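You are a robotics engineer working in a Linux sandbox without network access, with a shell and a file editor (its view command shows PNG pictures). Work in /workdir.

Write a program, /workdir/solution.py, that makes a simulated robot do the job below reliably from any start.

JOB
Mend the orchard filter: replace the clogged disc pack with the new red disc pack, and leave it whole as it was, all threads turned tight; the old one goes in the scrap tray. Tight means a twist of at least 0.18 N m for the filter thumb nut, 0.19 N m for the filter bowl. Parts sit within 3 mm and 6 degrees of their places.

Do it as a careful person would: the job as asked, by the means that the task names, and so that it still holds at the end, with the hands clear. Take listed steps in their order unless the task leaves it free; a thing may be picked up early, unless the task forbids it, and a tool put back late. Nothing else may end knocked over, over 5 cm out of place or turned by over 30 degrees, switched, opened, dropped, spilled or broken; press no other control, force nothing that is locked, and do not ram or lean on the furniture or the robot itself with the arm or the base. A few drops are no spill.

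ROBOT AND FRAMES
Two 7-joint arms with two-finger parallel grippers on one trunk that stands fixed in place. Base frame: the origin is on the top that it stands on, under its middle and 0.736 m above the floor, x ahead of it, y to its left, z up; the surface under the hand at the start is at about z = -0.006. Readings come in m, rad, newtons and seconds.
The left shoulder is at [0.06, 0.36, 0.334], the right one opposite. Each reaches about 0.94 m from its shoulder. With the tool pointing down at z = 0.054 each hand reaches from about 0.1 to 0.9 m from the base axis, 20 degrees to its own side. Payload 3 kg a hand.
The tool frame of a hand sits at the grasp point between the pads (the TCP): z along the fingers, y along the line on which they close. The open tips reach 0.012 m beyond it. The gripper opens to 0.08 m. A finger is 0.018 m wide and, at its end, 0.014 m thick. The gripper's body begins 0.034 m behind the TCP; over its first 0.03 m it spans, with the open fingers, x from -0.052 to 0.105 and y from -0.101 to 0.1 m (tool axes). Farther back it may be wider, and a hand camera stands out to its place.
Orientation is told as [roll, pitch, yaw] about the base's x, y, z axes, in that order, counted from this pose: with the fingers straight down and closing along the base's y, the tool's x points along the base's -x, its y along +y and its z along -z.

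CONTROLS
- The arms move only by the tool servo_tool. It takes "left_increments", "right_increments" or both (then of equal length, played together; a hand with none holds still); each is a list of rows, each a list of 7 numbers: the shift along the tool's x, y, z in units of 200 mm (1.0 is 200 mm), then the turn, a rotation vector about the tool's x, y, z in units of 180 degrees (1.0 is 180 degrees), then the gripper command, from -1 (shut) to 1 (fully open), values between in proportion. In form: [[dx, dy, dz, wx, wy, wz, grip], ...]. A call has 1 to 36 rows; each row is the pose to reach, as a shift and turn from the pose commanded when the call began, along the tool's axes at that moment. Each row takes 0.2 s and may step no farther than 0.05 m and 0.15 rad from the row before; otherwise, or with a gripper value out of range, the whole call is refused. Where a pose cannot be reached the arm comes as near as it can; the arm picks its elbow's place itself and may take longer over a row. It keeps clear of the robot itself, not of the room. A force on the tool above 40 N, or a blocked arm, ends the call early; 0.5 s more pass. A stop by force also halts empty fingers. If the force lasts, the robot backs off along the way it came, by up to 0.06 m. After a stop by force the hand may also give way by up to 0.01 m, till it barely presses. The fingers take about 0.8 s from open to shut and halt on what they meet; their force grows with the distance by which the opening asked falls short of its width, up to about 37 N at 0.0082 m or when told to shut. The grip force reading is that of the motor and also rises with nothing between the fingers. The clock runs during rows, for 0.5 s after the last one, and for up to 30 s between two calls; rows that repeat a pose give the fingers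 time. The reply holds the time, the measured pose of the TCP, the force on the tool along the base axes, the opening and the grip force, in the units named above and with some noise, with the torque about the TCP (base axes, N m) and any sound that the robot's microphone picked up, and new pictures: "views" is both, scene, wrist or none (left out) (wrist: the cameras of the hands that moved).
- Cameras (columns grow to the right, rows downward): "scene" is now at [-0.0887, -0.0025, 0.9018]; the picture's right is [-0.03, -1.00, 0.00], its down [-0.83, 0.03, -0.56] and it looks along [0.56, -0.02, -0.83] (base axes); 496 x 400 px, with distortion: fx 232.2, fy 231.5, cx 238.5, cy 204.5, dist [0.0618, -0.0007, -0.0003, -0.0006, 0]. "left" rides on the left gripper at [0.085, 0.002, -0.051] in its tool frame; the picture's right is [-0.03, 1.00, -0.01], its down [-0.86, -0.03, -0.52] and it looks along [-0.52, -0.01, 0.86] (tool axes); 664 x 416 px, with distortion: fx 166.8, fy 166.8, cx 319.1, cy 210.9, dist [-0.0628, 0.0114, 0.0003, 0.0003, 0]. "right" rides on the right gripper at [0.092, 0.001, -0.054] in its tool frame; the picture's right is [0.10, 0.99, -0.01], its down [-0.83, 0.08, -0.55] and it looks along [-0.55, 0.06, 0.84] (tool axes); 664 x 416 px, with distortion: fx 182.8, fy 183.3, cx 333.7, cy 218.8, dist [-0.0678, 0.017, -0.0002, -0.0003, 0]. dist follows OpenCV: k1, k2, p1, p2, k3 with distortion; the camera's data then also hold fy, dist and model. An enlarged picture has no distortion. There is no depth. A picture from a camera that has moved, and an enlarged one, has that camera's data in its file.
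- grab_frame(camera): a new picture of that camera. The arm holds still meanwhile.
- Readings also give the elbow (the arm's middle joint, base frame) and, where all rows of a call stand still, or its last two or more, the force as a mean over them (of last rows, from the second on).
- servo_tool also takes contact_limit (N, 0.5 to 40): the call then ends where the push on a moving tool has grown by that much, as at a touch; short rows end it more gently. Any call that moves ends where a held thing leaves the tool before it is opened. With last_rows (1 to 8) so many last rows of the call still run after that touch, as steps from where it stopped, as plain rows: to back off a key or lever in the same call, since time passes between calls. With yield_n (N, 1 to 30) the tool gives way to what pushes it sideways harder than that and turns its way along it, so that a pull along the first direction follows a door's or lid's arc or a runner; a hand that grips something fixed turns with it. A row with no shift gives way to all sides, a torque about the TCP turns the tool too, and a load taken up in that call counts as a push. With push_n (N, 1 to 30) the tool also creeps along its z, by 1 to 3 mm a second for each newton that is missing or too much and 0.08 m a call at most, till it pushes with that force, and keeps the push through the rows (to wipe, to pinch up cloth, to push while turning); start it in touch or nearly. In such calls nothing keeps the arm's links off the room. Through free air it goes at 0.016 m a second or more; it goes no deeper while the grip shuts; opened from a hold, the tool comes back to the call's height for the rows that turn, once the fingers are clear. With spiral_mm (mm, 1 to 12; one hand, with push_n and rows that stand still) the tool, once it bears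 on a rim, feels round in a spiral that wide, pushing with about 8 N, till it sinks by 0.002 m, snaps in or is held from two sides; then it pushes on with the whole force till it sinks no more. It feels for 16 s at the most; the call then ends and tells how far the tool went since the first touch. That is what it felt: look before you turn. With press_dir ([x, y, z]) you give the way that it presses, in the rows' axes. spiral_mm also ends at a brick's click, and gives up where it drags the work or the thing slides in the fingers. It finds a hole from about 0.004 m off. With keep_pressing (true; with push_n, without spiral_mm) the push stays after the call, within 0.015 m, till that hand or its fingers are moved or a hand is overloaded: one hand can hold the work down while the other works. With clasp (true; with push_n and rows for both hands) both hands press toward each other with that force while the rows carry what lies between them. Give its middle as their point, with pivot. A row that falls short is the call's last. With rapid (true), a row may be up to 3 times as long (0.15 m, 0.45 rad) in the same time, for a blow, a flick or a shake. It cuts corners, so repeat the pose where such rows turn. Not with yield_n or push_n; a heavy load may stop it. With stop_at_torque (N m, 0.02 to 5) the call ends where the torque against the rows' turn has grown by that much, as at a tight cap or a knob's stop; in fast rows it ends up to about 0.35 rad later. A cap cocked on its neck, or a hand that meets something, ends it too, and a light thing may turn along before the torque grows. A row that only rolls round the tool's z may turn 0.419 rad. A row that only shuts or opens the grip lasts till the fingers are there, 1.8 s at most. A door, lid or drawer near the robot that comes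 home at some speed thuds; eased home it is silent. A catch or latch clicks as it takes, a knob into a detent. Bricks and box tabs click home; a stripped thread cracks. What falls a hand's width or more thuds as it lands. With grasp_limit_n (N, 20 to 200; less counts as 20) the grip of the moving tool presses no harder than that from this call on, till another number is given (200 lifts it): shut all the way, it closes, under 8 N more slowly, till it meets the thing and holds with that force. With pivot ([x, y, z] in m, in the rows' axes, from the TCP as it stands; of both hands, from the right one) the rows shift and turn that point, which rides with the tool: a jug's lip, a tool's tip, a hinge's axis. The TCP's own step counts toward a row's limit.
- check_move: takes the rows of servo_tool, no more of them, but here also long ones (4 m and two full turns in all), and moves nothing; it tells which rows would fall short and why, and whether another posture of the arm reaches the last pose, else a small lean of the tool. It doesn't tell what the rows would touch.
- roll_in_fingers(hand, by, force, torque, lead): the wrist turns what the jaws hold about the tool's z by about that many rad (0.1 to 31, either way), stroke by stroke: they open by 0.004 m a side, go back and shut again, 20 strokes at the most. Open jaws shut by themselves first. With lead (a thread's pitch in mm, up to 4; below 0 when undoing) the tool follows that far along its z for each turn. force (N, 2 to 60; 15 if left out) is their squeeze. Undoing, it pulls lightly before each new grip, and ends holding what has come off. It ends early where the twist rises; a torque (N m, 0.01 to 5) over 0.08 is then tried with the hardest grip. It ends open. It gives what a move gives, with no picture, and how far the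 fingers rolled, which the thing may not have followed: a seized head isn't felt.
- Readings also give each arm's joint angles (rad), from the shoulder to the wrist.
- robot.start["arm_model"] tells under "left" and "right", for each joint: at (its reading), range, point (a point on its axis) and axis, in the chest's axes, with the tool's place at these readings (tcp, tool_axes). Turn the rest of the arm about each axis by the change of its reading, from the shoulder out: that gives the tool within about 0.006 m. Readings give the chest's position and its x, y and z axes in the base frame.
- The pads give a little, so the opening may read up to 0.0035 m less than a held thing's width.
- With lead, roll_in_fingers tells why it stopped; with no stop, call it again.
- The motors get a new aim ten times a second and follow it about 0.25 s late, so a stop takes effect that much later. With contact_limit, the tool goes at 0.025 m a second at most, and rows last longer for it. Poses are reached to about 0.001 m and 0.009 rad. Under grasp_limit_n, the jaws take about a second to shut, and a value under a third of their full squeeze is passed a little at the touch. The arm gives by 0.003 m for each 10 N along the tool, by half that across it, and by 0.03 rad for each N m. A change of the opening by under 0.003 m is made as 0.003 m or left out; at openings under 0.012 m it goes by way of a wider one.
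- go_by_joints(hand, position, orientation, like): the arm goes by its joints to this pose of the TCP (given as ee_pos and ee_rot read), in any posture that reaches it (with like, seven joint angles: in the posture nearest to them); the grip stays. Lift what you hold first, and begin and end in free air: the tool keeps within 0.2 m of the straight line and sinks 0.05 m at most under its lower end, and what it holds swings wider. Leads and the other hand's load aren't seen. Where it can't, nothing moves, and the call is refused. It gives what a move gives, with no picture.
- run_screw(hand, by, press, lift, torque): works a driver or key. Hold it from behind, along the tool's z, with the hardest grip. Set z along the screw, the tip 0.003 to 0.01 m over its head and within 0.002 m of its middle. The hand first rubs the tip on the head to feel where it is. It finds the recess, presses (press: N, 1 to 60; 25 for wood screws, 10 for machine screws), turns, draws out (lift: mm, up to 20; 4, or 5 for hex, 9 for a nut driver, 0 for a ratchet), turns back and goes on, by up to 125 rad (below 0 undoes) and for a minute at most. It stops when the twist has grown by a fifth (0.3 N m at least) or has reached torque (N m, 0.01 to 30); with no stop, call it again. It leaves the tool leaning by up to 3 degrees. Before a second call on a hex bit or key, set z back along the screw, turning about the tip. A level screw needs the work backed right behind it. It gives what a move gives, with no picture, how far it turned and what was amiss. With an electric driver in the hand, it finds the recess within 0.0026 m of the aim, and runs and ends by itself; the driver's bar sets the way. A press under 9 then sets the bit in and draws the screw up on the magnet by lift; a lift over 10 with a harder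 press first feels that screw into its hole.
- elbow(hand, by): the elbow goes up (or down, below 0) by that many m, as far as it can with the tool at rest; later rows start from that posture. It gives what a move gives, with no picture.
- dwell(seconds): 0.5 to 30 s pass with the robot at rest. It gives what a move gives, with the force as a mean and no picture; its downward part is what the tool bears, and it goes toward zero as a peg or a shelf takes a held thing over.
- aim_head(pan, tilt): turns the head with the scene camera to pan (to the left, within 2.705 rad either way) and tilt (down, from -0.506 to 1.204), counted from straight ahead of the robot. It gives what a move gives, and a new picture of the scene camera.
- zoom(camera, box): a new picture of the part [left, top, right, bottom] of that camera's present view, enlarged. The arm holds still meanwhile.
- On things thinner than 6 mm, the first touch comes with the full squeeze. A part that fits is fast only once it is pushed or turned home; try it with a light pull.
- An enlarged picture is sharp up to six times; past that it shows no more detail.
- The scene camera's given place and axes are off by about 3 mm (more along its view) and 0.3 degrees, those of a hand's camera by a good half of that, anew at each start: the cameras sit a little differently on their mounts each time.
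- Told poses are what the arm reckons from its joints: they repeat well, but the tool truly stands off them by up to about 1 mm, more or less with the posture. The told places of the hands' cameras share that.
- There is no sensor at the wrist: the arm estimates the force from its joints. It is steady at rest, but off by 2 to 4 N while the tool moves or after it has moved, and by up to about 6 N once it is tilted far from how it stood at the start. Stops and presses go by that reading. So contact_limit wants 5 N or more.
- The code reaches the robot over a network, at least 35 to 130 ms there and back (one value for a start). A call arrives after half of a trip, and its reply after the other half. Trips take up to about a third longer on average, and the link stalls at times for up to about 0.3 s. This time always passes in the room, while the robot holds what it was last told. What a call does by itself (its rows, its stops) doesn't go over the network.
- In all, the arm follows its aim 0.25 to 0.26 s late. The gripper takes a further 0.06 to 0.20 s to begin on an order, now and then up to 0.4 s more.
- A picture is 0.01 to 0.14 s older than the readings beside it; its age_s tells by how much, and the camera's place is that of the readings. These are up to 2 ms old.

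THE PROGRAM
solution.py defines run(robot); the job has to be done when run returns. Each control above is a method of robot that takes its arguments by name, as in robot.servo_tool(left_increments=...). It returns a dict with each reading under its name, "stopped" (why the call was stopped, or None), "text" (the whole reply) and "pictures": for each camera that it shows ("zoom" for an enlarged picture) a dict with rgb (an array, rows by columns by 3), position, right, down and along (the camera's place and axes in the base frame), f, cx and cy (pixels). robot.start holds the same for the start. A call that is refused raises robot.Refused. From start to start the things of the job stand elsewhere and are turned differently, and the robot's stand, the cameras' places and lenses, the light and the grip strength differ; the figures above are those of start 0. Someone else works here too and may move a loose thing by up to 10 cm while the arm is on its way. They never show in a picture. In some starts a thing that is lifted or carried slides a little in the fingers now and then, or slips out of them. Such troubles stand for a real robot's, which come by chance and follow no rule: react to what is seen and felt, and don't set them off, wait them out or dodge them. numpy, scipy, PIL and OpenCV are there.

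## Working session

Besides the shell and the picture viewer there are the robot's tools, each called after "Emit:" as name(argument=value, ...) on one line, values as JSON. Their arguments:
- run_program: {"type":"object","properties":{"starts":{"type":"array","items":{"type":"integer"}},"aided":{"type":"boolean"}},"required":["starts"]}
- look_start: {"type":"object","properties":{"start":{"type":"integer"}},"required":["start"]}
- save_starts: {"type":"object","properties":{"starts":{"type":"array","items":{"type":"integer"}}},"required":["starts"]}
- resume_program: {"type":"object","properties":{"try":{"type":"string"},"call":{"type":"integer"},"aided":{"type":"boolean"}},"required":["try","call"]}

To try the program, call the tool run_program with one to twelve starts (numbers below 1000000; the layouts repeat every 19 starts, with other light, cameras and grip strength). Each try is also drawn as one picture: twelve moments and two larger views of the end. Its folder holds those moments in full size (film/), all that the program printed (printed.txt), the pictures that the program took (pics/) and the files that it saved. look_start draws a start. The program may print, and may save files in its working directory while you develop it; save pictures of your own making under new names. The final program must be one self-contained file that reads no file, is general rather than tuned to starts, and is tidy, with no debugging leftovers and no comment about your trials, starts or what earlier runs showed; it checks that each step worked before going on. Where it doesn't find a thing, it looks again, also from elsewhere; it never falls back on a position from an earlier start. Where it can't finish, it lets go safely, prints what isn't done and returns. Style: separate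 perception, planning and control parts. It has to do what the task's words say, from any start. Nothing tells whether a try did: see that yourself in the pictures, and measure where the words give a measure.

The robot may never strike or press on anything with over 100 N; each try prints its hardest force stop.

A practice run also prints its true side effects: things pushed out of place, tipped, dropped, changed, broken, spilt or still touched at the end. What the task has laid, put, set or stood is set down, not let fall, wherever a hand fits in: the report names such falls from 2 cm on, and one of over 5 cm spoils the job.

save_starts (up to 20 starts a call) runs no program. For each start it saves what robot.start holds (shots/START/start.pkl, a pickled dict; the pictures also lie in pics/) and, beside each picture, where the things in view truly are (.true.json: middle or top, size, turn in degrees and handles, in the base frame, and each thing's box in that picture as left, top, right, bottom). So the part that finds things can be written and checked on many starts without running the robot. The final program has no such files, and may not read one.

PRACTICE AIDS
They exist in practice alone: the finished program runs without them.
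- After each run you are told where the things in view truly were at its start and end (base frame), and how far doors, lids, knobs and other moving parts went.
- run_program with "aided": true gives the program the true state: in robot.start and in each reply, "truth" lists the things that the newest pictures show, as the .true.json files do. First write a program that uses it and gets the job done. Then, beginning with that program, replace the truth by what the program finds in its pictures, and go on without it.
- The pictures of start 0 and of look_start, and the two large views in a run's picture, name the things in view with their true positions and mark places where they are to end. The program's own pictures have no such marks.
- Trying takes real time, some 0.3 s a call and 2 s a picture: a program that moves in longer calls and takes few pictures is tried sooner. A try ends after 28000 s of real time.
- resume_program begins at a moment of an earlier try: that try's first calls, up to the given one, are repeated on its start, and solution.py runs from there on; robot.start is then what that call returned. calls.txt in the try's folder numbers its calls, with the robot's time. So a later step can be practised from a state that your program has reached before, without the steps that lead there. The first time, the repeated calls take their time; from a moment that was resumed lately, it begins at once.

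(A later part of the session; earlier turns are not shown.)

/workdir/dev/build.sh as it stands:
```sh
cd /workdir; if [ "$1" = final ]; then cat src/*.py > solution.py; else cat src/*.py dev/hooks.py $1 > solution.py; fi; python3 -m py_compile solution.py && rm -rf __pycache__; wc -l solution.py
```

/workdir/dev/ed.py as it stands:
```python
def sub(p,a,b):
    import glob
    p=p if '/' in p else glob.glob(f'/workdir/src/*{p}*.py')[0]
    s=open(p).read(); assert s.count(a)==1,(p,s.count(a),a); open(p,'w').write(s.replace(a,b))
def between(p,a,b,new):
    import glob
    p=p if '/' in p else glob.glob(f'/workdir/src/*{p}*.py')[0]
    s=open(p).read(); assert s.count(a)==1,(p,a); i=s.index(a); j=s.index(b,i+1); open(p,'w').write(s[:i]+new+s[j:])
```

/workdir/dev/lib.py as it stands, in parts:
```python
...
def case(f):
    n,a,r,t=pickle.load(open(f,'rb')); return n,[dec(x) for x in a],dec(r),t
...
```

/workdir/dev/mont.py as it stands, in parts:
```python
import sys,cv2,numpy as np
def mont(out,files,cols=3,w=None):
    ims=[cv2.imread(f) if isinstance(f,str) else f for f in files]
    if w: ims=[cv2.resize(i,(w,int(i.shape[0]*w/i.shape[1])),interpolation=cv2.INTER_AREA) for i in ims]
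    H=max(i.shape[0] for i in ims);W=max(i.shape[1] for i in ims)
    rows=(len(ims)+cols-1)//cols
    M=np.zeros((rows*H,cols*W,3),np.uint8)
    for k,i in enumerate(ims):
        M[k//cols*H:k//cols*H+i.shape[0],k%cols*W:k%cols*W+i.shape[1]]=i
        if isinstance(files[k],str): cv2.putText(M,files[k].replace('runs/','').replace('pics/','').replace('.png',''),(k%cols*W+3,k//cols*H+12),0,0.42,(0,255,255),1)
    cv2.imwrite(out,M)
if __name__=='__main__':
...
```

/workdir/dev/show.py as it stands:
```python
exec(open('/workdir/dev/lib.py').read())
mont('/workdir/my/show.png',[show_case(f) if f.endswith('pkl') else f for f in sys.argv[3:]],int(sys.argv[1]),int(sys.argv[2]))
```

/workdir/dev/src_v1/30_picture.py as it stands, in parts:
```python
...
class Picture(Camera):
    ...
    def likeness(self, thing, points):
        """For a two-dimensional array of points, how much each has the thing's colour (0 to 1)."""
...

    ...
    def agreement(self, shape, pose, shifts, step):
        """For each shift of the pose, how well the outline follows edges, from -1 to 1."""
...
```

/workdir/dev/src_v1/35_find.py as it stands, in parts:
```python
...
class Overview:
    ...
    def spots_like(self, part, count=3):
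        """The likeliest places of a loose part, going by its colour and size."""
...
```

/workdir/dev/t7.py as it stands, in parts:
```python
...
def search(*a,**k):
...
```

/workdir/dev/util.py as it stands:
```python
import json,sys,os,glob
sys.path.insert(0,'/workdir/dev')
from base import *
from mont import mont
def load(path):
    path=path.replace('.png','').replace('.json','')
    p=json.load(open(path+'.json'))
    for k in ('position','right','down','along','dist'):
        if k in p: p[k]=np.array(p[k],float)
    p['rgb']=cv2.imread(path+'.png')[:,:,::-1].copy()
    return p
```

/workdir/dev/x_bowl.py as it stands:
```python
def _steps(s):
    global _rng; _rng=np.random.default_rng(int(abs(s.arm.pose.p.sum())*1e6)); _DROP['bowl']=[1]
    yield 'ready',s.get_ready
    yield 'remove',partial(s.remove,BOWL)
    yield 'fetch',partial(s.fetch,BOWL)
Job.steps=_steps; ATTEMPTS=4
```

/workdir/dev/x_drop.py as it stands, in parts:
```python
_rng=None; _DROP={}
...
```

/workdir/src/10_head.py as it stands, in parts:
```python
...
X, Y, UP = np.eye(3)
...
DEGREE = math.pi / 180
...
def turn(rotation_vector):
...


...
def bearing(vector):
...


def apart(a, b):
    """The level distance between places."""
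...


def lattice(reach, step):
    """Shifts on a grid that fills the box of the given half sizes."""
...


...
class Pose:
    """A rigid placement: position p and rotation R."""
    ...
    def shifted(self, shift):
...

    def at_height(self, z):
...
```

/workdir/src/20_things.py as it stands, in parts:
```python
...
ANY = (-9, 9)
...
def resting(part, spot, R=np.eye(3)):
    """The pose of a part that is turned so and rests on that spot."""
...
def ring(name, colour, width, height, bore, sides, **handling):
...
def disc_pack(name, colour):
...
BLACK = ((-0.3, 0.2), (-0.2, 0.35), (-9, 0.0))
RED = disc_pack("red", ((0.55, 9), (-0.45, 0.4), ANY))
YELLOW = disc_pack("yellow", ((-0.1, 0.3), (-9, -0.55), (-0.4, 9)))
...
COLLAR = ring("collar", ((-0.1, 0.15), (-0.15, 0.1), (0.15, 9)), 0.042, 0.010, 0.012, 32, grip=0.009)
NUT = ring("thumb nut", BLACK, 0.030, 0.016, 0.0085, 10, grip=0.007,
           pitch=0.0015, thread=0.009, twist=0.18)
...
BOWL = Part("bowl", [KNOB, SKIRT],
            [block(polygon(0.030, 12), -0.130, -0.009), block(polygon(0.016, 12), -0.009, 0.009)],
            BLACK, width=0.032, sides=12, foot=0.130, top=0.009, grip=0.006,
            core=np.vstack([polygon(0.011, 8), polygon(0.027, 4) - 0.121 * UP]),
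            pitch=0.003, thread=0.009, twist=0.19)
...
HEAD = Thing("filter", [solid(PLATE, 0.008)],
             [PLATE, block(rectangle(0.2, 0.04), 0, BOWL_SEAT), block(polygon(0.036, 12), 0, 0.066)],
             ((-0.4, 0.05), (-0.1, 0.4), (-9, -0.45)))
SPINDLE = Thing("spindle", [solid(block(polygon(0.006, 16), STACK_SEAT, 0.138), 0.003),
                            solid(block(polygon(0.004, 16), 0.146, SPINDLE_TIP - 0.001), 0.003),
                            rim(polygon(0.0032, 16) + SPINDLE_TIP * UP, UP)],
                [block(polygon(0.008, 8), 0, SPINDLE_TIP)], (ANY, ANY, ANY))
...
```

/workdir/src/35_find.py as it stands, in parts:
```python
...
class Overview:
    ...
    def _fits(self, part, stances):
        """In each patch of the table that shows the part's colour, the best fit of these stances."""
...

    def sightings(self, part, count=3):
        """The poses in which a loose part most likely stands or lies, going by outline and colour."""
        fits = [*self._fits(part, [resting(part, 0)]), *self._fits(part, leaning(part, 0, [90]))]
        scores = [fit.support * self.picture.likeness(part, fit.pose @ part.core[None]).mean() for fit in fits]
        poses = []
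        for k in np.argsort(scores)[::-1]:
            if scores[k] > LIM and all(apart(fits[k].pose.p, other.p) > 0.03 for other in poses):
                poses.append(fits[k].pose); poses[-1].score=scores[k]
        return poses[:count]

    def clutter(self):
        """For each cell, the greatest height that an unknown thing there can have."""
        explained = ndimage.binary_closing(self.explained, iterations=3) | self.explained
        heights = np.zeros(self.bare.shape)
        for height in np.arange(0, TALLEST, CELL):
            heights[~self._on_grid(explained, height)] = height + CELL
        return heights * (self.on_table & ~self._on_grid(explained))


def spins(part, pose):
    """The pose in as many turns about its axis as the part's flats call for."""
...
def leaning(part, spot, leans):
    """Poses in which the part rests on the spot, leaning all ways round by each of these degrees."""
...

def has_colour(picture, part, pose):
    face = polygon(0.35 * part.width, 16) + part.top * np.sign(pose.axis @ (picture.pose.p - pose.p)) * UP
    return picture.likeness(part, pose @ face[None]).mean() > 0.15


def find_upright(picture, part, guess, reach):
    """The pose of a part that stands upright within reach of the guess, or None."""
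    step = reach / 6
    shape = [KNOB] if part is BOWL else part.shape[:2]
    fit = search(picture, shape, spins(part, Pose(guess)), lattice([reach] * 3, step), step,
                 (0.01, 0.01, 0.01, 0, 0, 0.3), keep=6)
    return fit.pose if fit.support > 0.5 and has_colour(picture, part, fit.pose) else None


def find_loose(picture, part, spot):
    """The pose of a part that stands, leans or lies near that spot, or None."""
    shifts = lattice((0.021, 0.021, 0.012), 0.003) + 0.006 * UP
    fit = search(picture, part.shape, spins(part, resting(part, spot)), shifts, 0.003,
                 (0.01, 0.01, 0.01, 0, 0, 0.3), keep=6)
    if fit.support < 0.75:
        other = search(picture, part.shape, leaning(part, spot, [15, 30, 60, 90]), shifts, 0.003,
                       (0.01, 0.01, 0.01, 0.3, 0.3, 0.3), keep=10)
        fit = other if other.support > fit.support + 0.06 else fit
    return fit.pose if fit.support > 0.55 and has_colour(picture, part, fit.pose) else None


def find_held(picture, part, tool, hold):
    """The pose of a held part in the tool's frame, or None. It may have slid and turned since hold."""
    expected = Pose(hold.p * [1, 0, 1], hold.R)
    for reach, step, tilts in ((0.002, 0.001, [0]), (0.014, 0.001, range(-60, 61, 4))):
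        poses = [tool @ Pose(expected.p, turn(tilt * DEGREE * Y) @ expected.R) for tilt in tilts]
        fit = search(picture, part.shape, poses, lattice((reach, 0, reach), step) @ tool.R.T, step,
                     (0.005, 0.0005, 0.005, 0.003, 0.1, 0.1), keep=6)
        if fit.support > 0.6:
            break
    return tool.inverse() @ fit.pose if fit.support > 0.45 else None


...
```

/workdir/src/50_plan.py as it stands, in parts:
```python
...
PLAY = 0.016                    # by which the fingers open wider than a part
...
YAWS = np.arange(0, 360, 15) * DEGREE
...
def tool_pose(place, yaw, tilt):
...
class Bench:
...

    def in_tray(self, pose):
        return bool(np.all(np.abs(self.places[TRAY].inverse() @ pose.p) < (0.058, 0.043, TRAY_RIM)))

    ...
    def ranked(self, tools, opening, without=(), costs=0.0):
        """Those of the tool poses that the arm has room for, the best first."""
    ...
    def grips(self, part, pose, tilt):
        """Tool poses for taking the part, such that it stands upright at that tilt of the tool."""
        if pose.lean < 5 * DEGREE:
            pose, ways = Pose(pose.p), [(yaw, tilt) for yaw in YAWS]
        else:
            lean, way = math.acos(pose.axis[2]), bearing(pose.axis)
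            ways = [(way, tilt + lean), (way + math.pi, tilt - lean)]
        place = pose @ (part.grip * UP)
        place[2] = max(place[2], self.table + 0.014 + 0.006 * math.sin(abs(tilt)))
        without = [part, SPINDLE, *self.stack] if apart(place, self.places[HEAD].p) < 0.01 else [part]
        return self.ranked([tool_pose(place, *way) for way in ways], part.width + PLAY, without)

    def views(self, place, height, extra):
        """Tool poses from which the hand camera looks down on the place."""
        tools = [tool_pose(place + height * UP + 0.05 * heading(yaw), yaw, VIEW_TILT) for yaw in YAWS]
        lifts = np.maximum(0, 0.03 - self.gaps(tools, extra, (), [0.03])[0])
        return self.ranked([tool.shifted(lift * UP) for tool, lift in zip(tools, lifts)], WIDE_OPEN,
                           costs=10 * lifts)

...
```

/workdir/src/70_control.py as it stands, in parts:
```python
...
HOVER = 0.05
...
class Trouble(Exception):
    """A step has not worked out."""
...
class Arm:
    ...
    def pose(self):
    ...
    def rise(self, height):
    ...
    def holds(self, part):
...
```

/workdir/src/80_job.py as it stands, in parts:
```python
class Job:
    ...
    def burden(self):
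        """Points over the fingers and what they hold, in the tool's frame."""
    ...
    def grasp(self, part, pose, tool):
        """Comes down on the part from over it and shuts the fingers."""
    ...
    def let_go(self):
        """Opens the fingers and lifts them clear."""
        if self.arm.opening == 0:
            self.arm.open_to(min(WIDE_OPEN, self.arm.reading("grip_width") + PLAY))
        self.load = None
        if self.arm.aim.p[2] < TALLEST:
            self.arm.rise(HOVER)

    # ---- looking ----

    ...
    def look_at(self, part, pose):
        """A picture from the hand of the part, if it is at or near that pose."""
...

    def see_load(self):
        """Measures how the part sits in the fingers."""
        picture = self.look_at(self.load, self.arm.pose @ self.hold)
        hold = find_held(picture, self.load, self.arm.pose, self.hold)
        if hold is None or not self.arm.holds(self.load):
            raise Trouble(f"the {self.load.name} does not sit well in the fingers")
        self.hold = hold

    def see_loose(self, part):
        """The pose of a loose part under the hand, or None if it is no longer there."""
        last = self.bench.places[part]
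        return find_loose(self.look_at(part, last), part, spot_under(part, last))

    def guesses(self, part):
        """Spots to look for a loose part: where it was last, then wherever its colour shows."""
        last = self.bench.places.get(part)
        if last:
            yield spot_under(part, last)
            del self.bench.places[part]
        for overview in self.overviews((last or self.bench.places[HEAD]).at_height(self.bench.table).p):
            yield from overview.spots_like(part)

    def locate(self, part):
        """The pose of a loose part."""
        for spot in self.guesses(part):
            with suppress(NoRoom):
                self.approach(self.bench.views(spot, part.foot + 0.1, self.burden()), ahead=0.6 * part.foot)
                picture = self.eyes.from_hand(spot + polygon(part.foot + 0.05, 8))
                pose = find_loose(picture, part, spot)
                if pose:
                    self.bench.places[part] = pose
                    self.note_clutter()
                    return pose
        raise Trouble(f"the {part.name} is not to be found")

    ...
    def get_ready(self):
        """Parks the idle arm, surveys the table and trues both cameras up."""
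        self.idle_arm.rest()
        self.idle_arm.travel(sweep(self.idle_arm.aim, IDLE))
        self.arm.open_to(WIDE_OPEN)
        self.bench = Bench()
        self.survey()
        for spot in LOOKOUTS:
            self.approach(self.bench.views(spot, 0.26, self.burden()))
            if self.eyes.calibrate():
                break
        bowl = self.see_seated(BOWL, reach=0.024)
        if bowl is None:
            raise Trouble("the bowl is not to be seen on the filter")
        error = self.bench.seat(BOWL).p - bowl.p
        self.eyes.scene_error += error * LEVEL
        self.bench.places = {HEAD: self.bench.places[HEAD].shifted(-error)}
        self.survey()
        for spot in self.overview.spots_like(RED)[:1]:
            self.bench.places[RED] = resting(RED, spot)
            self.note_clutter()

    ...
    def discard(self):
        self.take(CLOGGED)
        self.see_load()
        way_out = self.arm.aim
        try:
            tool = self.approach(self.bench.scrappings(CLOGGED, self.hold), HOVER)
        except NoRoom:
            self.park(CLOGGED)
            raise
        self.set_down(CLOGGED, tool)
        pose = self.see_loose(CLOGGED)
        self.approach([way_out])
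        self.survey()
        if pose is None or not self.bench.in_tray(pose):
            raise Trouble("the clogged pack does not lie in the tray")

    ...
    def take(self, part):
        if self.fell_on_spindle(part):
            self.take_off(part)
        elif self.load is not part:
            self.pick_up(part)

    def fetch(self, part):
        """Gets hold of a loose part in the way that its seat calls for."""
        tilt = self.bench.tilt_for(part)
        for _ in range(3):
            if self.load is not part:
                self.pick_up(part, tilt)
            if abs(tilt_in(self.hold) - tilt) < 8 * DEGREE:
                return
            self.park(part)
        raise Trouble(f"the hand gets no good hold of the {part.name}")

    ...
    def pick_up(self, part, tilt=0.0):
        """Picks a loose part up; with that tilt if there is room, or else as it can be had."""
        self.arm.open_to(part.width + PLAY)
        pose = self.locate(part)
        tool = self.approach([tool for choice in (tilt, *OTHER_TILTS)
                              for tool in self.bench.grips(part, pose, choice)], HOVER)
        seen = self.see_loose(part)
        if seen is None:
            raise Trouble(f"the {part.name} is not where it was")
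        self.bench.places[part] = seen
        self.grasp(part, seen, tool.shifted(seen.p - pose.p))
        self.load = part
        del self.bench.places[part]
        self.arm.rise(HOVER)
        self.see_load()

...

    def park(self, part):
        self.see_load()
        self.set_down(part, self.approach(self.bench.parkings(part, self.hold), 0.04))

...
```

View /workdir/my/show.png

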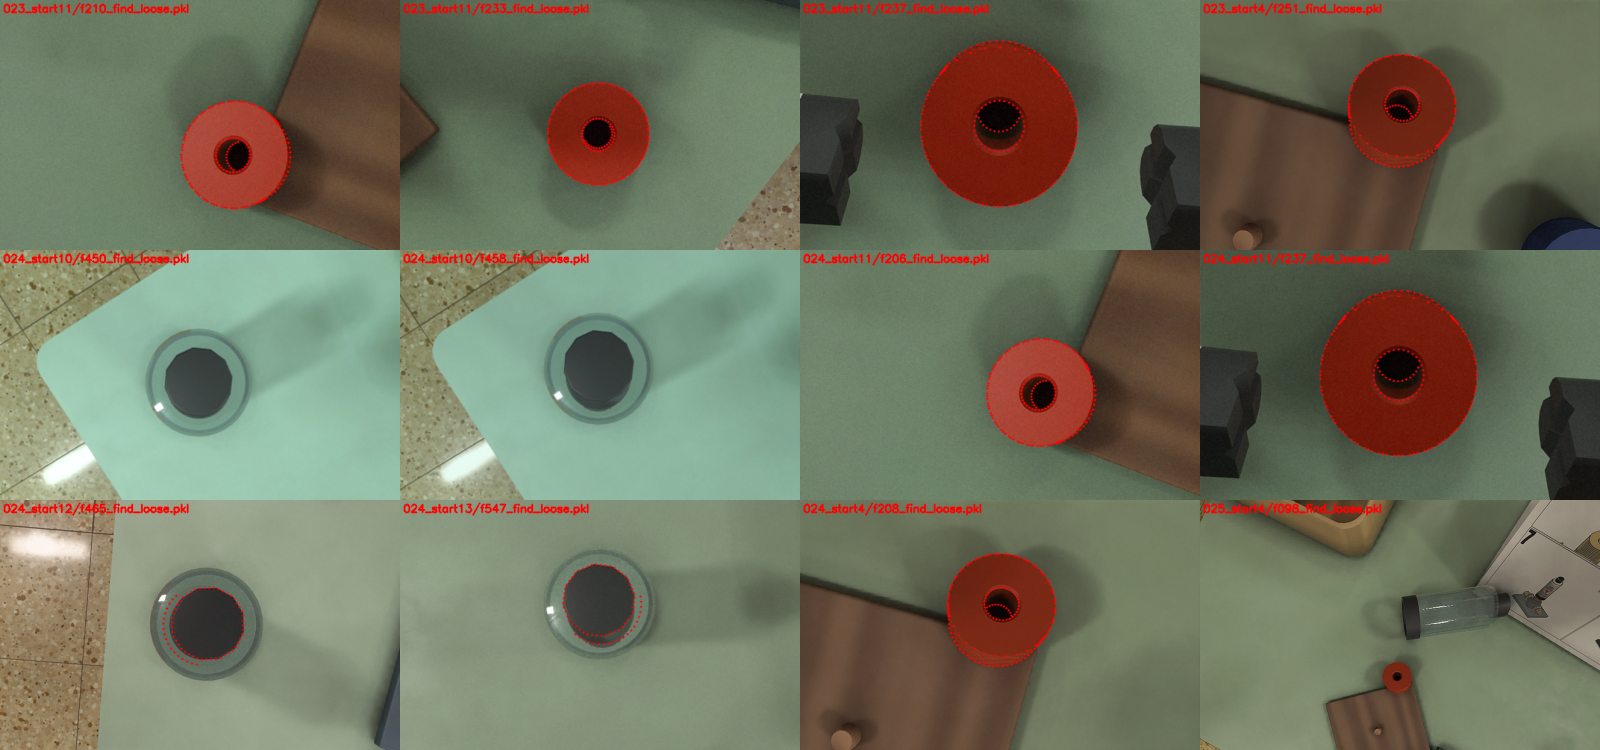

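```bash
cd /workdir && cat > /tmp/e.py <<'EOF'
exec(open('/workdir/dev/ed.py').read())
between('find','    def sightings','    def clutter','''    def sightings(self, part, count):
        """The poses in which a loose part most likely stands or lies, going by outline and colour."""
        fits = [*self._fits(part, [resting(part, 0)]), *self._fits(part, leaning(part, 0, [90]))]
        scores = [self.picture.agreement(part.shape, fit.pose, np.zeros((1, 3)), 0)[0]
                  * colour_match(self.picture, part, fit.pose) for fit in fits]
        poses = []
        for k in np.argsort(scores)[::-1]:
            if scores[k] > 0.4 and all(apart(fits[k].pose.p, other.p) > 0.03 for other in poses):
                poses.append(fits[k].pose)
        return poses[:count]

''')
between('find','def has_colour','def find_upright','''def colour_match(picture, part, pose):
    return picture.likeness(part, pose @ part.core[None]).mean()


''')
sub('find','fit.support > 0.5 and has_colour(picture, part, fit.pose)','fit.support > 0.5 and colour_match(picture, part, fit.pose) > 0.3')
between('find','def find_loose','def find_held','''def find_loose(picture, part, spot):
    """The pose of a part that stands, leans or lies near that spot, or None."""
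    shifts = lattice((0.021, 0.021, 0.012), 0.003) + 0.006 * UP
    upright = search(picture, part.shape, spins(part, resting(part, spot)), shifts, 0.003,
                     (0.01, 0.01, 0.01, 0, 0, 0.3), keep=6)
    other = search(picture, part.shape, leaning(part, spot, [12, 30, 60, 90]), shifts, 0.003,
                   (0.01, 0.01, 0.01, 0.3, 0.3, 0.3), keep=10)
    fit = other if other.support > upright.support + 0.05 else upright
    return fit.pose if fit.support > 0.55 and colour_match(picture, part, fit.pose) > 0.3 else None


''')
between('things','RED = disc_pack','NUT = ring','''RED = disc_pack("red", ((0.6, 9), ANY, ANY))
YELLOW = disc_pack("yellow", ((-0.1, 0.4), (-9, -0.65), (-0.4, 9)))
BLUE = disc_pack("blue", ((-9, -0.1), (0.3, 9), ANY))
CLOGGED = disc_pack("clogged", ((0.05, 0.4), (-0.45, -0.1), (-9, 0.0)))
COLLAR = ring("collar", ((-0.12, 0.15), (-0.18, 0.1), (0.1, 9)), 0.042, 0.010, 0.012, 32, grip=0.009)
''')
between('plan','        if pose.lean < 5 * DEGREE:','    def views','''        if pose.lean < 5 * DEGREE:
            tools = [tool_pose(pose.p + part.grip * UP, yaw, tilt) for yaw in YAWS]
        else:
            ends = (1,) if part is BOWL or pose.lean < 60 * DEGREE else (1, -1)
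            tools = [tool_pose(pose.p + part.grip * axis, bearing(side * axis), tilt + side * math.acos(axis[2]))
                     for axis in np.outer(ends, pose.axis) for side in (1, -1)]
        tools = [tool.at_height(max(tool.p[2], self.table + 0.014 + 0.006 * math.sin(tool.lean)))
                 for tool in tools]
        without = [part, SPINDLE, *self.stack] if self.on_spindle(pose) else [part]
        return self.ranked(tools, part.width + PLAY, without)

''')
sub('plan','''    def in_tray''','''    def on_spindle(self, pose):
        return apart(pose.p, self.places[HEAD].p) < 0.025

    def in_tray''')
sub('job','''            yield from overview.spots_like(part)
''','''            for pose in overview.sightings(part, 3):
                yield pose.at_height(self.bench.table).p
''')
sub('job','''self.burden()), ahead=0.6 * part.foot)''','''self.burden()),
                              ahead=0.04 + 0.4 * part.foot)''')
sub('job','''                if pose:
''','''                if pose and not self.bench.on_spindle(pose):
''')
sub('job','''        for spot in self.overview.spots_like(RED)[:1]:
            self.bench.places[RED] = resting(RED, spot)
''','''        for pose in self.overview.sightings(RED, 1):
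            self.bench.places[RED] = resting(RED, pose.at_height(self.bench.table).p)
''')
between('job','    def see_load','    def see_loose','''    def see_load(self):
        """Measures how the part sits in the fingers; if it sits badly, it is put down."""
        part = self.load
        hold = find_held(self.look_at(part, self.arm.pose @ self.hold), part, self.arm.pose, self.hold)
        if not self.arm.holds(part):
            raise Trouble(f"the {part.name} is no longer in the fingers")
        if hold is None:
            self.park(part)
            raise Trouble(f"the {part.name} did not sit well in the fingers")
        self.hold = hold

''')
sub('job','''        self.take(CLOGGED)
        self.see_load()
''','''        self.take(CLOGGED)
''')
sub('job','''            self.pick_up(part)

''','''            self.pick_up(part)
        self.see_load()

''')
sub('job','''                self.pick_up(part, tilt)
''','''                self.pick_up(part, tilt)
            self.see_load()
''')
sub('job','''        self.arm.rise(HOVER)
        self.see_load()
''','''        self.arm.rise(HOVER)
''')
sub('job','''    def park(self, part):
        self.see_load()
''','''    def park(self, part):
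''')
sub('job','''        self.grasp(part, seen, tool.shifted(seen.p - pose.p))
''','''        if seen.axis @ tool.axis > 0:
            seen = seen @ Pose(R=turn(math.pi * X))
        self.grasp(part, seen, tool.shifted(seen.p - pose.p))
''')
EOF
python3 /tmp/e.py; sh dev/build.sh "dev/x_drop.py dev/x_bowl.py"
```

```text
1587 solution.py
```

Emit:
run_program(starts=[1,2,4,6,9,13,14,16], aided=true)

```text
start 1: the program ran to its end; ended at 166 s after 90 calls; force stops 0; side effects: none; picture: runs/026_start1/film.png
truly, at the start (base frame, m): filter head middle [0.49, -0.037, 0.078], turned 129.0 degrees; red disc pack middle [0.525, -0.292, 0.018], turned 100.0 degrees; yellow disc pack middle [0.49, -0.037, 0.1], turned 129.0 degrees; blue disc pack middle [0.49, -0.037, 0.122], turned 129.0 degrees; filter collar middle [0.49, -0.037, 0.138], turned 129.0 degrees; filter thumb nut middle [0.49, -0.037, 0.153], turned -101.0 degrees; filter bowl middle [0.49, -0.037, 0.127], turned -21.0 degrees; clogged disc pack middle [0.49, -0.037, 0.078], turned 129.0 degrees; filter scrap top [0.405, 0.178, 0.003], turned 92.0 degrees; filter spares board middle [0.536, -0.327, 0.008], turned 107.0 degrees
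truly, at the end (base frame, m): filter head middle [0.49, -0.037, 0.078], turned 129.0 degrees; red disc pack middle [0.526, -0.292, 0.018], turned 100.0 degrees; yellow disc pack middle [0.49, -0.037, 0.1], turned 129.0 degrees; blue disc pack middle [0.49, -0.037, 0.122], turned 129.0 degrees; filter collar middle [0.49, -0.037, 0.138], turned 129.0 degrees; filter thumb nut middle [0.49, -0.037, 0.153], turned -101.0 degrees; filter bowl middle [0.447, -0.251, 0.028], turned -86.0 degrees; clogged disc pack middle [0.49, -0.037, 0.078], turned 129.0 degrees; filter scrap top [0.405, 0.178, 0.003], turned 92.0 degrees; orange t-shirt middle [0.308, -0.594, 0.037], its own corners (two of the hem, then the upper outer ends) [[0.373, -0.578, 0.007], [0.319, -0.594, 0.007], [0.255, -0.509, 0.006], [0.378, -0.657, 0.006]], the middle of its top edge [0.205, -0.606, 0.007], 21% lying open; small wash basket middle [0.302, -0.586, 0.032], turned 103.0 degrees
Trying again, since dev drop.
Trying again, since the arm has no room to get there.
Trying again, since the arm has no room to get there.
The filter is not mended: could not remove, since the arm has no room to get there.

start 2: the program ran to its end; ended at 231 s after 129 calls; force stops 0; side effects: none; picture: runs/026_start2/film.png
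truly, at the start (base frame, m): filter head middle [0.519, -0.046, 0.077], turned 117.0 degrees; red disc pack middle [0.526, -0.272, 0.016], turned 106.0 degrees; yellow disc pack middle [0.519, -0.046, 0.1], turned 117.0 degrees; blue disc pack middle [0.519, -0.046, 0.122], turned 117.0 degrees; filter collar middle [0.519, -0.046, 0.138], turned 117.0 degrees; filter thumb nut middle [0.519, -0.046, 0.15], turned 117.0 degrees; filter bowl middle [0.519, -0.046, 0.125], turned -150.0 degrees; clogged disc pack middle [0.519, -0.046, 0.078], turned 117.0 degrees; filter scrap top [0.485, 0.227, 0.003], turned 108.0 degrees; scrap tray middle [0.485, 0.227, 0.014], turned 108.0 degrees
truly, at the end (base frame, m): filter head middle [0.519, -0.046, 0.077], turned 117.0 degrees; red disc pack middle [0.526, -0.272, 0.016], turned 106.0 degrees; yellow disc pack middle [0.519, -0.046, 0.1], turned 117.0 degrees; blue disc pack middle [0.519, -0.046, 0.122], turned 117.0 degrees; filter collar middle [0.519, -0.046, 0.138], turned 117.0 degrees; filter thumb nut middle [0.519, -0.046, 0.15], turned 117.0 degrees; filter bowl middle [0.621, -0.479, 0.068], turned -68.0 degrees; clogged disc pack middle [0.519, -0.046, 0.078], turned 117.0 degrees; filter scrap top [0.485, 0.227, 0.003], turned 108.0 degrees; orange t-shirt middle [0.275, -0.551, 0.035], its own corners (two of the hem, then the upper outer ends) [[0.344, -0.541, 0.006], [0.287, -0.551, 0.006], [0.231, -0.46, 0.006], [0.342, -0.626, 0.006]], the middle of its top edge [0.17, -0.551, 0.006], 22% lying open; small wash basket middle [0.277, -0.546, 0.032], turned 97.0 degrees
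Trying again, since dev drop.
Trying again, since a part slipped out of the fingers.
The filter is mended, and the clogged pack is in the tray.

start 4: the program ran to its end; ended at 199 s after 103 calls; force stops 0; side effects: none; picture: runs/026_start4/film.png
truly, at the start (base frame, m): filter head middle [0.592, -0.045, 0.071], turned 101.0 degrees; red disc pack middle [0.506, -0.27, 0.01], turned 92.0 degrees; yellow disc pack middle [0.592, -0.045, 0.094], turned 101.0 degrees; blue disc pack middle [0.592, -0.045, 0.116], turned 101.0 degrees; filter collar middle [0.592, -0.045, 0.132], turned 101.0 degrees; filter thumb nut middle [0.592, -0.045, 0.146], turned -54.0 degrees; filter bowl middle [0.592, -0.045, 0.119], turned 101.0 degrees; clogged disc pack middle [0.592, -0.045, 0.072], turned 101.0 degrees; filter scrap top [0.461, 0.184, -0.003], turned 111.0 degrees; filter spares board middle [0.587, -0.242, 0.002], turned 144.0 degrees
truly, at the end (base frame, m): filter head middle [0.592, -0.045, 0.071], turned 101.0 degrees; red disc pack middle [0.506, -0.27, 0.01], turned 92.0 degrees; yellow disc pack middle [0.593, -0.045, 0.094], turned 99.0 degrees; blue disc pack middle [0.593, -0.045, 0.116], turned 99.0 degrees; filter collar middle [0.593, -0.045, 0.132], turned 99.0 degrees; filter thumb nut middle [0.592, -0.045, 0.146], turned -55.0 degrees; filter bowl middle [0.464, 0.079, 0.022], turned -74.0 degrees; clogged disc pack middle [0.593, -0.045, 0.072], turned 99.0 degrees; filter scrap top [0.461, 0.184, -0.003], turned 110.0 degrees; orange t-shirt middle [0.299, -0.586, 0.031], its own corners (two of the hem, then the upper outer ends) [[0.365, -0.571, 0.001], [0.311, -0.586, 0.001], [0.247, -0.5, 0.0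], [0.369, -0.65, 0.0]], the middle of its top edge [0.196, -0.597, 0.001], 21% lying open; small wash basket middle [0.294, -0.577, 0.026], turned 102.0 degrees
Trying again, since dev drop.
Trying again, since the arm has no room to get there.
Trying again, since the arm has no room to get there.
The filter is not mended: could not remove, since the arm has no room to get there.

start 6: the program ran to its end; ended at 182 s after 94 calls; force stops 0; side effects: none; picture: runs/026_start6/film.png
truly, at the start (base frame, m): filter head middle [0.401, -0.093, 0.071], turned 106.0 degrees; red disc pack middle [0.557, -0.252, 0.004], turned 118.0 degrees; yellow disc pack middle [0.401, -0.093, 0.094], turned 106.0 degrees; blue disc pack middle [0.401, -0.093, 0.116], turned 106.0 degrees; filter collar middle [0.401, -0.093, 0.132], turned 106.0 degrees; filter thumb nut middle [0.401, -0.093, 0.146], turned 104.0 degrees; filter bowl middle [0.401, -0.093, 0.119], turned 106.0 degrees; clogged disc pack middle [0.401, -0.093, 0.072], turned 106.0 degrees; filter scrap top [0.395, 0.149, -0.003], turned 103.0 degrees; filter spares board middle [0.508, -0.336, 0.002], turned 122.0 degrees; scrap tray middle [0.395, 0.149, 0.008], turned 103.0 degrees
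truly, at the end (base frame, m): filter head middle [0.401, -0.093, 0.071], turned 106.0 degrees; red disc pack middle [0.557, -0.252, 0.004], turned 118.0 degrees; yellow disc pack middle [0.401, -0.093, 0.094], turned 106.0 degrees; blue disc pack middle [0.401, -0.093, 0.116], turned 106.0 degrees; filter collar middle [0.401, -0.093, 0.132], turned 106.0 degrees; filter thumb nut middle [0.401, -0.093, 0.146], turned 104.0 degrees; filter bowl middle [0.528, -0.072, 0.027], turned -36.0 degrees; clogged disc pack middle [0.401, -0.093, 0.072], turned 106.0 degrees; filter scrap top [0.395, 0.149, -0.003], turned 103.0 degrees; orange t-shirt middle [0.286, -0.603, 0.031], its own corners (two of the hem, then the upper outer ends) [[0.351, -0.588, 0.001], [0.297, -0.603, 0.001], [0.234, -0.517, 0.0], [0.355, -0.667, 0.0]], the middle of its top edge [0.182, -0.613, 0.001], 21% lying open; small wash basket middle [0.28, -0.594, 0.026], turned 102.0 degrees
Trying again, since dev drop.
Trying again, since the arm has no room to get there.
Trying again, since the arm has no room to get there.
The filter is not mended: could not remove, since the arm has no room to get there.

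start 9: the program ran to its end; ended at 195 s after 104 calls; force stops 0; side effects: none; picture: runs/026_start9/film.png
truly, at the start (base frame, m): filter head middle [0.472, 0.09, 0.078], turned 157.0 degrees; red disc pack middle [0.607, -0.072, 0.019], turned 152.0 degrees; yellow disc pack middle [0.472, 0.09, 0.101], turned 157.0 degrees; blue disc pack middle [0.472, 0.09, 0.123], turned 157.0 degrees; filter collar middle [0.472, 0.09, 0.139], turned 157.0 degrees; filter thumb nut middle [0.472, 0.09, 0.152], turned -74.0 degrees; filter bowl middle [0.472, 0.09, 0.127], turned -43.0 degrees; clogged disc pack middle [0.472, 0.09, 0.079], turned 157.0 degrees; filter scrap top [0.193, 0.159, 0.004], turned 131.0 degrees; filter spares board middle [0.645, -0.101, 0.009], turned 170.0 degrees
truly, at the end (base frame, m): filter head middle [0.472, 0.09, 0.078], turned 157.0 degrees; red disc pack middle [0.607, -0.072, 0.019], turned 152.0 degrees; yellow disc pack middle [0.472, 0.09, 0.101], turned 157.0 degrees; blue disc pack middle [0.472, 0.09, 0.123], turned 157.0 degrees; filter collar middle [0.472, 0.09, 0.139], turned 157.0 degrees; filter thumb nut middle [0.472, 0.09, 0.152], turned -74.0 degrees; filter bowl middle [0.3, -0.04, 0.069], turned 61.0 degrees; clogged disc pack middle [0.472, 0.09, 0.079], turned 157.0 degrees; filter scrap top [0.193, 0.159, 0.004], turned 131.0 degrees; orange t-shirt middle [0.602, -0.489, 0.037], its own corners (two of the hem, then the upper outer ends) [[0.641, -0.434, 0.007], [0.611, -0.481, 0.007], [0.506, -0.461, 0.007], [0.697, -0.49, 0.007]], the middle of its top edge [0.533, -0.567, 0.008], 21% lying open
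Trying again, since dev drop.
The filter is mended, and the clogged pack is in the tray.

start 13: the program ran to its end; ended at 410 s after 216 calls; force stops 0; side effects: filter bowl on the floor; picture: runs/026_start13/film.png
truly, at the start (base frame, m): filter head middle [0.411, -0.013, 0.076], turned 150.0 degrees; red disc pack middle [0.516, -0.211, 0.017], turned 134.0 degrees; yellow disc pack middle [0.411, -0.013, 0.099], turned 150.0 degrees; blue disc pack middle [0.411, -0.013, 0.121], turned 150.0 degrees; filter collar middle [0.411, -0.013, 0.137], turned 150.0 degrees; filter thumb nut middle [0.411, -0.013, 0.151], turned -159.0 degrees; filter bowl middle [0.411, -0.013, 0.125], turned 38.0 degrees; clogged disc pack middle [0.411, -0.013, 0.077], turned 150.0 degrees; filter scrap top [0.292, 0.162, 0.002], turned 125.0 degrees; filter spares board middle [0.566, -0.225, 0.007], turned 171.0 degrees; scrap tray middle [0.292, 0.162, 0.013], turned 125.0 degrees
truly, at the end (base frame, m): filter head middle [0.411, -0.013, 0.076], turned 150.0 degrees; red disc pack middle [0.515, -0.216, 0.017], turned 132.0 degrees; yellow disc pack middle [0.411, -0.013, 0.099], turned 150.0 degrees; blue disc pack middle [0.411, -0.013, 0.121], turned 150.0 degrees; filter collar middle [0.411, -0.013, 0.137], turned 150.0 degrees; filter thumb nut middle [0.411, -0.013, 0.151], turned -159.0 degrees; filter bowl middle [1.69, 0.324, -0.703], turned 114.0 degrees; clogged disc pack middle [0.411, -0.013, 0.077], turned 150.0 degrees; filter scrap top [0.292, 0.162, 0.002], turned 125.0 degrees; orange t-shirt middle [0.528, -0.577, 0.035], its own corners (two of the hem, then the upper outer ends) [[0.576, -0.53, 0.005], [0.538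, -0.571, 0.005], [0.439, -0.531, 0.005], [0.621, -0.596, 0.005]], the middle of its top edge [0.445, -0.64, 0.005], 21% lying open; small wash basket middle [0.519, -0.573, 0.031], turned 133.0 degrees
Trying again, since dev drop.
Trying again, since the bowl is not to be found.
Trying again, since the bowl is not to be found.
The filter is not mended: could not remove, since the bowl is not to be found.

start 14: the program ran to its end; ended at 164 s after 89 calls; force stops 0; side effects: none; picture: runs/026_start14/film.png
truly, at the start (base frame, m): filter head middle [0.476, -0.082, 0.074], turned 119.0 degrees; red disc pack middle [0.581, -0.275, 0.015], turned 119.0 degrees; yellow disc pack middle [0.476, -0.082, 0.097], turned 119.0 degrees; blue disc pack middle [0.476, -0.082, 0.119], turned 119.0 degrees; filter collar middle [0.476, -0.082, 0.135], turned 119.0 degrees; filter thumb nut middle [0.476, -0.082, 0.148], turned 119.0 degrees; filter bowl middle [0.476, -0.082, 0.124], turned 105.0 degrees; clogged disc pack middle [0.476, -0.082, 0.075], turned 119.0 degrees; filter scrap top [0.421, 0.192, 0.0], turned 113.0 degrees; scrap tray middle [0.421, 0.192, 0.011], turned 113.0 degrees; filter spares board middle [0.54, -0.289, 0.005], turned 138.0 degrees
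truly, at the end (base frame, m): filter head middle [0.476, -0.082, 0.074], turned 119.0 degrees; red disc pack middle [0.682, -0.462, 0.007], turned 104.0 degrees; yellow disc pack middle [0.476, -0.082, 0.097], turned 119.0 degrees; blue disc pack middle [0.476, -0.082, 0.119], turned 119.0 degrees; filter collar middle [0.476, -0.082, 0.135], turned 119.0 degrees; filter thumb nut middle [0.476, -0.082, 0.148], turned 119.0 degrees; filter bowl middle [0.433, -0.253, 0.03], turned 44.0 degrees; clogged disc pack middle [0.476, -0.082, 0.075], turned 119.0 degrees; filter scrap top [0.421, 0.192, 0.0], turned 113.0 degrees; orange t-shirt middle [0.335, -0.586, 0.033], its own corners (two of the hem, then the upper outer ends) [[0.401, -0.568, 0.004], [0.347, -0.585, 0.003], [0.28, -0.502, 0.003], [0.407, -0.647, 0.003]], the middle of its top edge [0.233, -0.6, 0.004], 21% lying open; small wash basket middle [0.33, -0.577, 0.029], turned 104.0 degrees
Trying again, since dev drop.
Trying again, since the arm has no room to get there.
Trying again, since the arm has no room to get there.
The filter is not mended: could not remove, since the arm has no room to get there.

start 16: the program ran to its end; ended at 410 s after 201 calls; force stops 0; side effects: none; picture: runs/026_start16/film.png
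truly, at the start (base frame, m): filter head middle [0.415, -0.022, 0.077], turned 124.0 degrees; red disc pack middle [0.614, -0.109, 0.016], turned 155.0 degrees; yellow disc pack middle [0.415, -0.022, 0.099], turned 124.0 degrees; blue disc pack middle [0.415, -0.022, 0.121], turned 124.0 degrees; filter collar middle [0.415, -0.022, 0.137], turned 124.0 degrees; filter thumb nut middle [0.415, -0.022, 0.151], turned -138.0 degrees; filter bowl middle [0.415, -0.022, 0.124], turned 124.0 degrees; clogged disc pack middle [0.415, -0.022, 0.077], turned 124.0 degrees; filter scrap top [0.195, 0.214, 0.002], turned 160.0 degrees; filter spares board middle [0.603, -0.187, 0.007], turned 92.0 degrees; orange t-shirt middle [0.555, -0.532, 0.036], its own corners (two of the hem, then the upper outer ends) [[0.599, -0.481, 0.006], [0.564, -0.525, 0.006], [0.462, -0.493, 0.005], [0.649, -0.543, 0.005]], the middle of its top edge [0.478, -0.602, 0.006], 21% lying open; small wash basket middle [0.545, -0.528, 0.031], turned 138.0 degrees
truly, at the end (base frame, m): filter head middle [0.415, -0.022, 0.077], turned 124.0 degrees; red disc pack middle [0.614, -0.109, 0.016], turned 155.0 degrees; yellow disc pack middle [0.415, -0.022, 0.099], turned 124.0 degrees; blue disc pack middle [0.415, -0.022, 0.121], turned 124.0 degrees; filter collar middle [0.415, -0.022, 0.137], turned 124.0 degrees; filter thumb nut middle [0.415, -0.022, 0.151], turned -138.0 degrees; filter bowl middle [0.415, -0.022, 0.133], turned 162.0 degrees; clogged disc pack middle [0.415, -0.022, 0.077], turned 124.0 degrees; filter scrap top [0.195, 0.214, 0.002], turned 160.0 degrees; orange t-shirt middle [0.555, -0.532, 0.036], its own corners (two of the hem, then the upper outer ends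) [[0.599, -0.481, 0.006], [0.564, -0.525, 0.006], [0.462, -0.493, 0.005], [0.649, -0.543, 0.005]], the middle of its top edge [0.478, -0.602, 0.006], 21% lying open; small wash basket middle [0.545, -0.528, 0.031], turned 138.0 degrees
Trying again, since dev drop.
Trying again, since the bowl is not to be found.
Trying again, since the bowl is not to be found.
The filter is not mended: could not remove, since the bowl is not to be found.
```

```bash
cd /workdir && for s in 2 9; do grep -A40 DROPPED runs/026_start$s/dev.log | grep -v "^\S* \S* \(remove\|pick_up\)" | cut -c1-170 | head -18; done; for s in 1 4 6 14 16; do echo; grep -A40 DROPPED runs/026_start$s/dev.log | grep -E "DROP|ERR|check|go_by" | cut -c1-170 | head -4; done
cat > /tmp/t.py <<'EOF'
exec(open('/workdir/dev/lib.py').read())
fs=[]
for s in (1,2,4,6,9,14):
    fs.append([f for f in sorted(glob.glob(f'runs/026_start{s}/f*_find_loose.pkl')) if case(f)[2]][0])
print(' '.join(fs))
EOF
python3 dev/show.py 3 450 $(python3 /tmp/t.py)
```

```text
[58 102] DROPPED bowl [ 534. -112.  324.]
[58 102] TROUBLE dev drop
[62 109]    at [508. -69. 228.] yaw 120 tilt 30 gaps [165. 165. 131. 129.] q [ 0.   0.4  1.   2.  -0.8  1.3 -0.7]
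[64 110]    find_loose bowl [0.51, 0.44] NONE 5.3s
[65 117] elbow     elbow [ 0.7  0.2  0.2  2.  -0.6  1.2 -0.9] None
[67 119]    at [508. -69. 258.] yaw 120 tilt 30 gaps [211. 205. 170. 150.] q [ 0.6  0.1  0.1  2.1 -0.6  1.1 -1. ]
[71 125]    at [ 504. -153.  228.] yaw 90 tilt 30 gaps [173. 173. 173. 173.] q [ 0.6  0.3  0.1  2.  -0.4  1.3 -0.6]
[73 126]    find_loose bowl [0.41, 0.92] off [-0.2 -0.  27.3] lean 88.9 ERR [-1.6 -0.6 -1.1] lean 88.9/91 5.5s
[75 136]    at [ 508. -207.   26.] yaw 132 tilt -29 gaps [ 10.   7.  -4. -12.] q [ 0.3  0.4 -0.1  2.3  0.6  0.9 -2.6]
[77 137]    find_loose bowl [0.18, 0.81] off [ 0.2  1.3 30.3] lean 89.9 ERR [-1.3  0.9 -1.9] lean 89.9/91 5.9s
[83 150]    find_held bowl [0.87] hold [-5.7 -0.2  2.9] tilt 61.0 (was [-5.4  0.1  2.9] 60.9) ERR [-0.6  1.6 -0.9] lean 89.8/90 0.1s
[83 150] park bowl
[85 155]    at [ 600. -480.  135.] yaw 90 tilt 61 gaps [109. 109. 109. 102.] q [ 0.6  0.4 -0.5  2.2 -1.1  1.  -0.7]
[86 158]     servo_tool stopped in row 12 (right hand): TOUCH z 133.9 F [-1.2  2.   0.3] Tz -0.02 w 0.031
[91 164]    at [ 613. -431.  227.] yaw 75 tilt 30 gaps [165. 165. 148. 130.] q [ 0.5  0.3 -0.3  1.9 -0.4  1.2 -1. ]
[93 164]    find_loose bowl [0.84, 0.61] off [ -0.9   1.6 130.1] lean 0.0 ERR [-0.6  0.2 -1.1] lean 0.0/0 5.5s
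[95 173]    at [ 599. -478.  133.] yaw 45 tilt 0 gaps [11. 11. 11. 11.] q [ 0.2  0.2 -0.4  2.2  0.1  0.7 -1.1]
[97 174]    find_loose bowl [0.86, 0.59] off [ -0.1   0.4 130.7] lean 0.0 ERR [-0.7  0.6 -0.4] lean 0.0/0 5.6s
[53 99] DROPPED bowl [369.  13. 212.]
[53 99] TROUBLE dev drop
[58 107]    at [344.  56. 231.] yaw 120 tilt 30 gaps [165. 165. 131. 131.] q [ 0.7  0.4  0.6  1.9 -0.6  1.4 -0.6]
[60 108]    find_loose bowl [0.81, 0.65] off [  4.1   2.2 127.6] lean 0.0 ERR [ 0.6 -0.4 -0.9] lean 0.0/0 5.5s
[62 117]    at [374.  15. 135.] yaw 45 tilt 0 gaps [30. 30. 30. 30.] q [ 0.5  0.1  0.4  2.4 -0.   0.7  0.1]
[64 118]    find_loose bowl [0.64, 0.5] off [ -0.8   0.5 131.3] lean 0.0 ERR [-0.2  0.1  0.4] lean 0.0/0 5.6s
[70 132]    find_held bowl [0.71] hold [-0.3 -0.1  6.2] tilt -0.1 (was [-0.3 -0.1  5.9] -0.0) ERR [ 0.1 -0.1  0.2] lean 0.2/0 0.1s
[70 132] park bowl
[73 138]    at [300. -40. 137.] yaw 210 tilt -0 gaps [21. 21. 12. 12.] q [ 0.6 -0.2  0.3  2.7  0.1  0.6 -2.8]
[74 142]     servo_tool stopped in row 12 (right hand): TOUCH z 135.9 F [ 0.1 -2.1  1. ] Tz 0.12 w 0.0309
[79 149]    at [287.   8. 230.] yaw 105 tilt 30 gaps [159. 159. 148. 130.] q [ 0.5  0.3  0.9  2.  -0.5  1.4 -0.3]
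[81 150]    find_loose bowl [0.8, 0.63] off [ -0.1  -0.6 129. ] lean 0.0 ERR [ 0.3 -0.9 -0.9] lean 0.0/0 5.5s
[82 157] elbow     elbow [ 0.7  0.3  0.6  2.  -0.4  1.4 -0.3] None
[84 161]    at [300. -41. 135.] yaw 195 tilt 0 gaps [18. 18. 10. 10.] q [ 0.7 -0.2  0.2  2.7  0.1  0.6 -2.5]
[86 162]    find_loose bowl [0.76, 0.55] off [  0.    0.7 131.3] lean 0.0 ERR [ 0.3 -0.2  0.4] lean 0.0/0 5.8s
[96 179]    find_held bowl [0.83] hold [-0.6 -0.1  6.3] tilt -0.2 (was [0.5 0.2 6.2] -0.1) ERR [-0.1 -0.1  0. ] lean 0.1/0 0.1s
[96 179] finish
[96 179] park bowl

[53 95] DROPPED bowl [ 516. -104.  327.]
[67 117]    find_loose bowl [0.42, 0.86] off [ 0.4 -0.5 26.1] lean 89.2 ERR [ 1.  -0.3  0.4] lean 89.2/91 5.3s
[70 128] go_by_joints     elbow [ 0.  -0.5 -0.5  2.3 -0.3  1.3 -0.4] None
[76 136]    find_loose bowl [0.41, 0.89] off [ 0.1 -0.3 29.8] lean 89.1 ERR [ 1.  -0.6  0.5] lean 89.1/91 5.5s

[62 110] DROPPED bowl [515. -44. 319.]
[76 130]    find_loose bowl [0.59, 0.67] off [ -1.9  -4.5 140. ] lean 11.3 ERR [ 141.  -138.6   51.4] lean 11.3/91 5.6s
[80 140]    find_loose bowl [0.27, 0.9] off [-1.2  4.2 26.3] lean 89.1 ERR [ 0.6 -0.7 -2. ] lean 89.1/91 5.8s
[83 152] go_by_joints     elbow [ 0.  -0.5 -0.5  2.3 -0.3  1.3 -0.4] None

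[53 97] DROPPED bowl [468. -51. 319.]
[67 118]    find_loose bowl [0.62, 0.72] off [  5.7  -1.6 143.1] lean 11.6 ERR [-125.2  -38.3   50. ] lean 11.6/98 5.3s
[71 127]    find_loose bowl [0.24, 0.9] off [-0.2 -0.2 25.3] lean 81.6 ERR [-0.3  0.3  0.2] lean 81.6/98 5.6s
[74 138] go_by_joints     elbow [-0.1 -0.5 -0.4  2.3 -0.2  1.3 -0.4] None

[49 85] DROPPED bowl [ 501. -130.  324.]
[63 107]    find_loose bowl [0.62, 0.66] off [  5.8 -11.5 134.4] lean 0.0 ERR [ 47.  163.4  42.2] lean 0.0/87 5.4s
[68 117]    find_loose bowl [0.27, 0.84] off [-0.  -0.2 32.9] lean 87.7 ERR [-0.2  0.2 -1.2] lean 87.7/87 5.3s
[71 128] go_by_joints     elbow [-0.1 -0.5 -0.5  2.3 -0.2  1.3 -0.4] None

[59 101] DROPPED bowl [451. -51. 324.]
[134 269]    find_loose bowl [0.54, 0.64] off [ -2.2  -8.5 138.6] lean 11.6 ERR [  8.5 -17.3 -56.1] lean 11.6/0 5.6s
```

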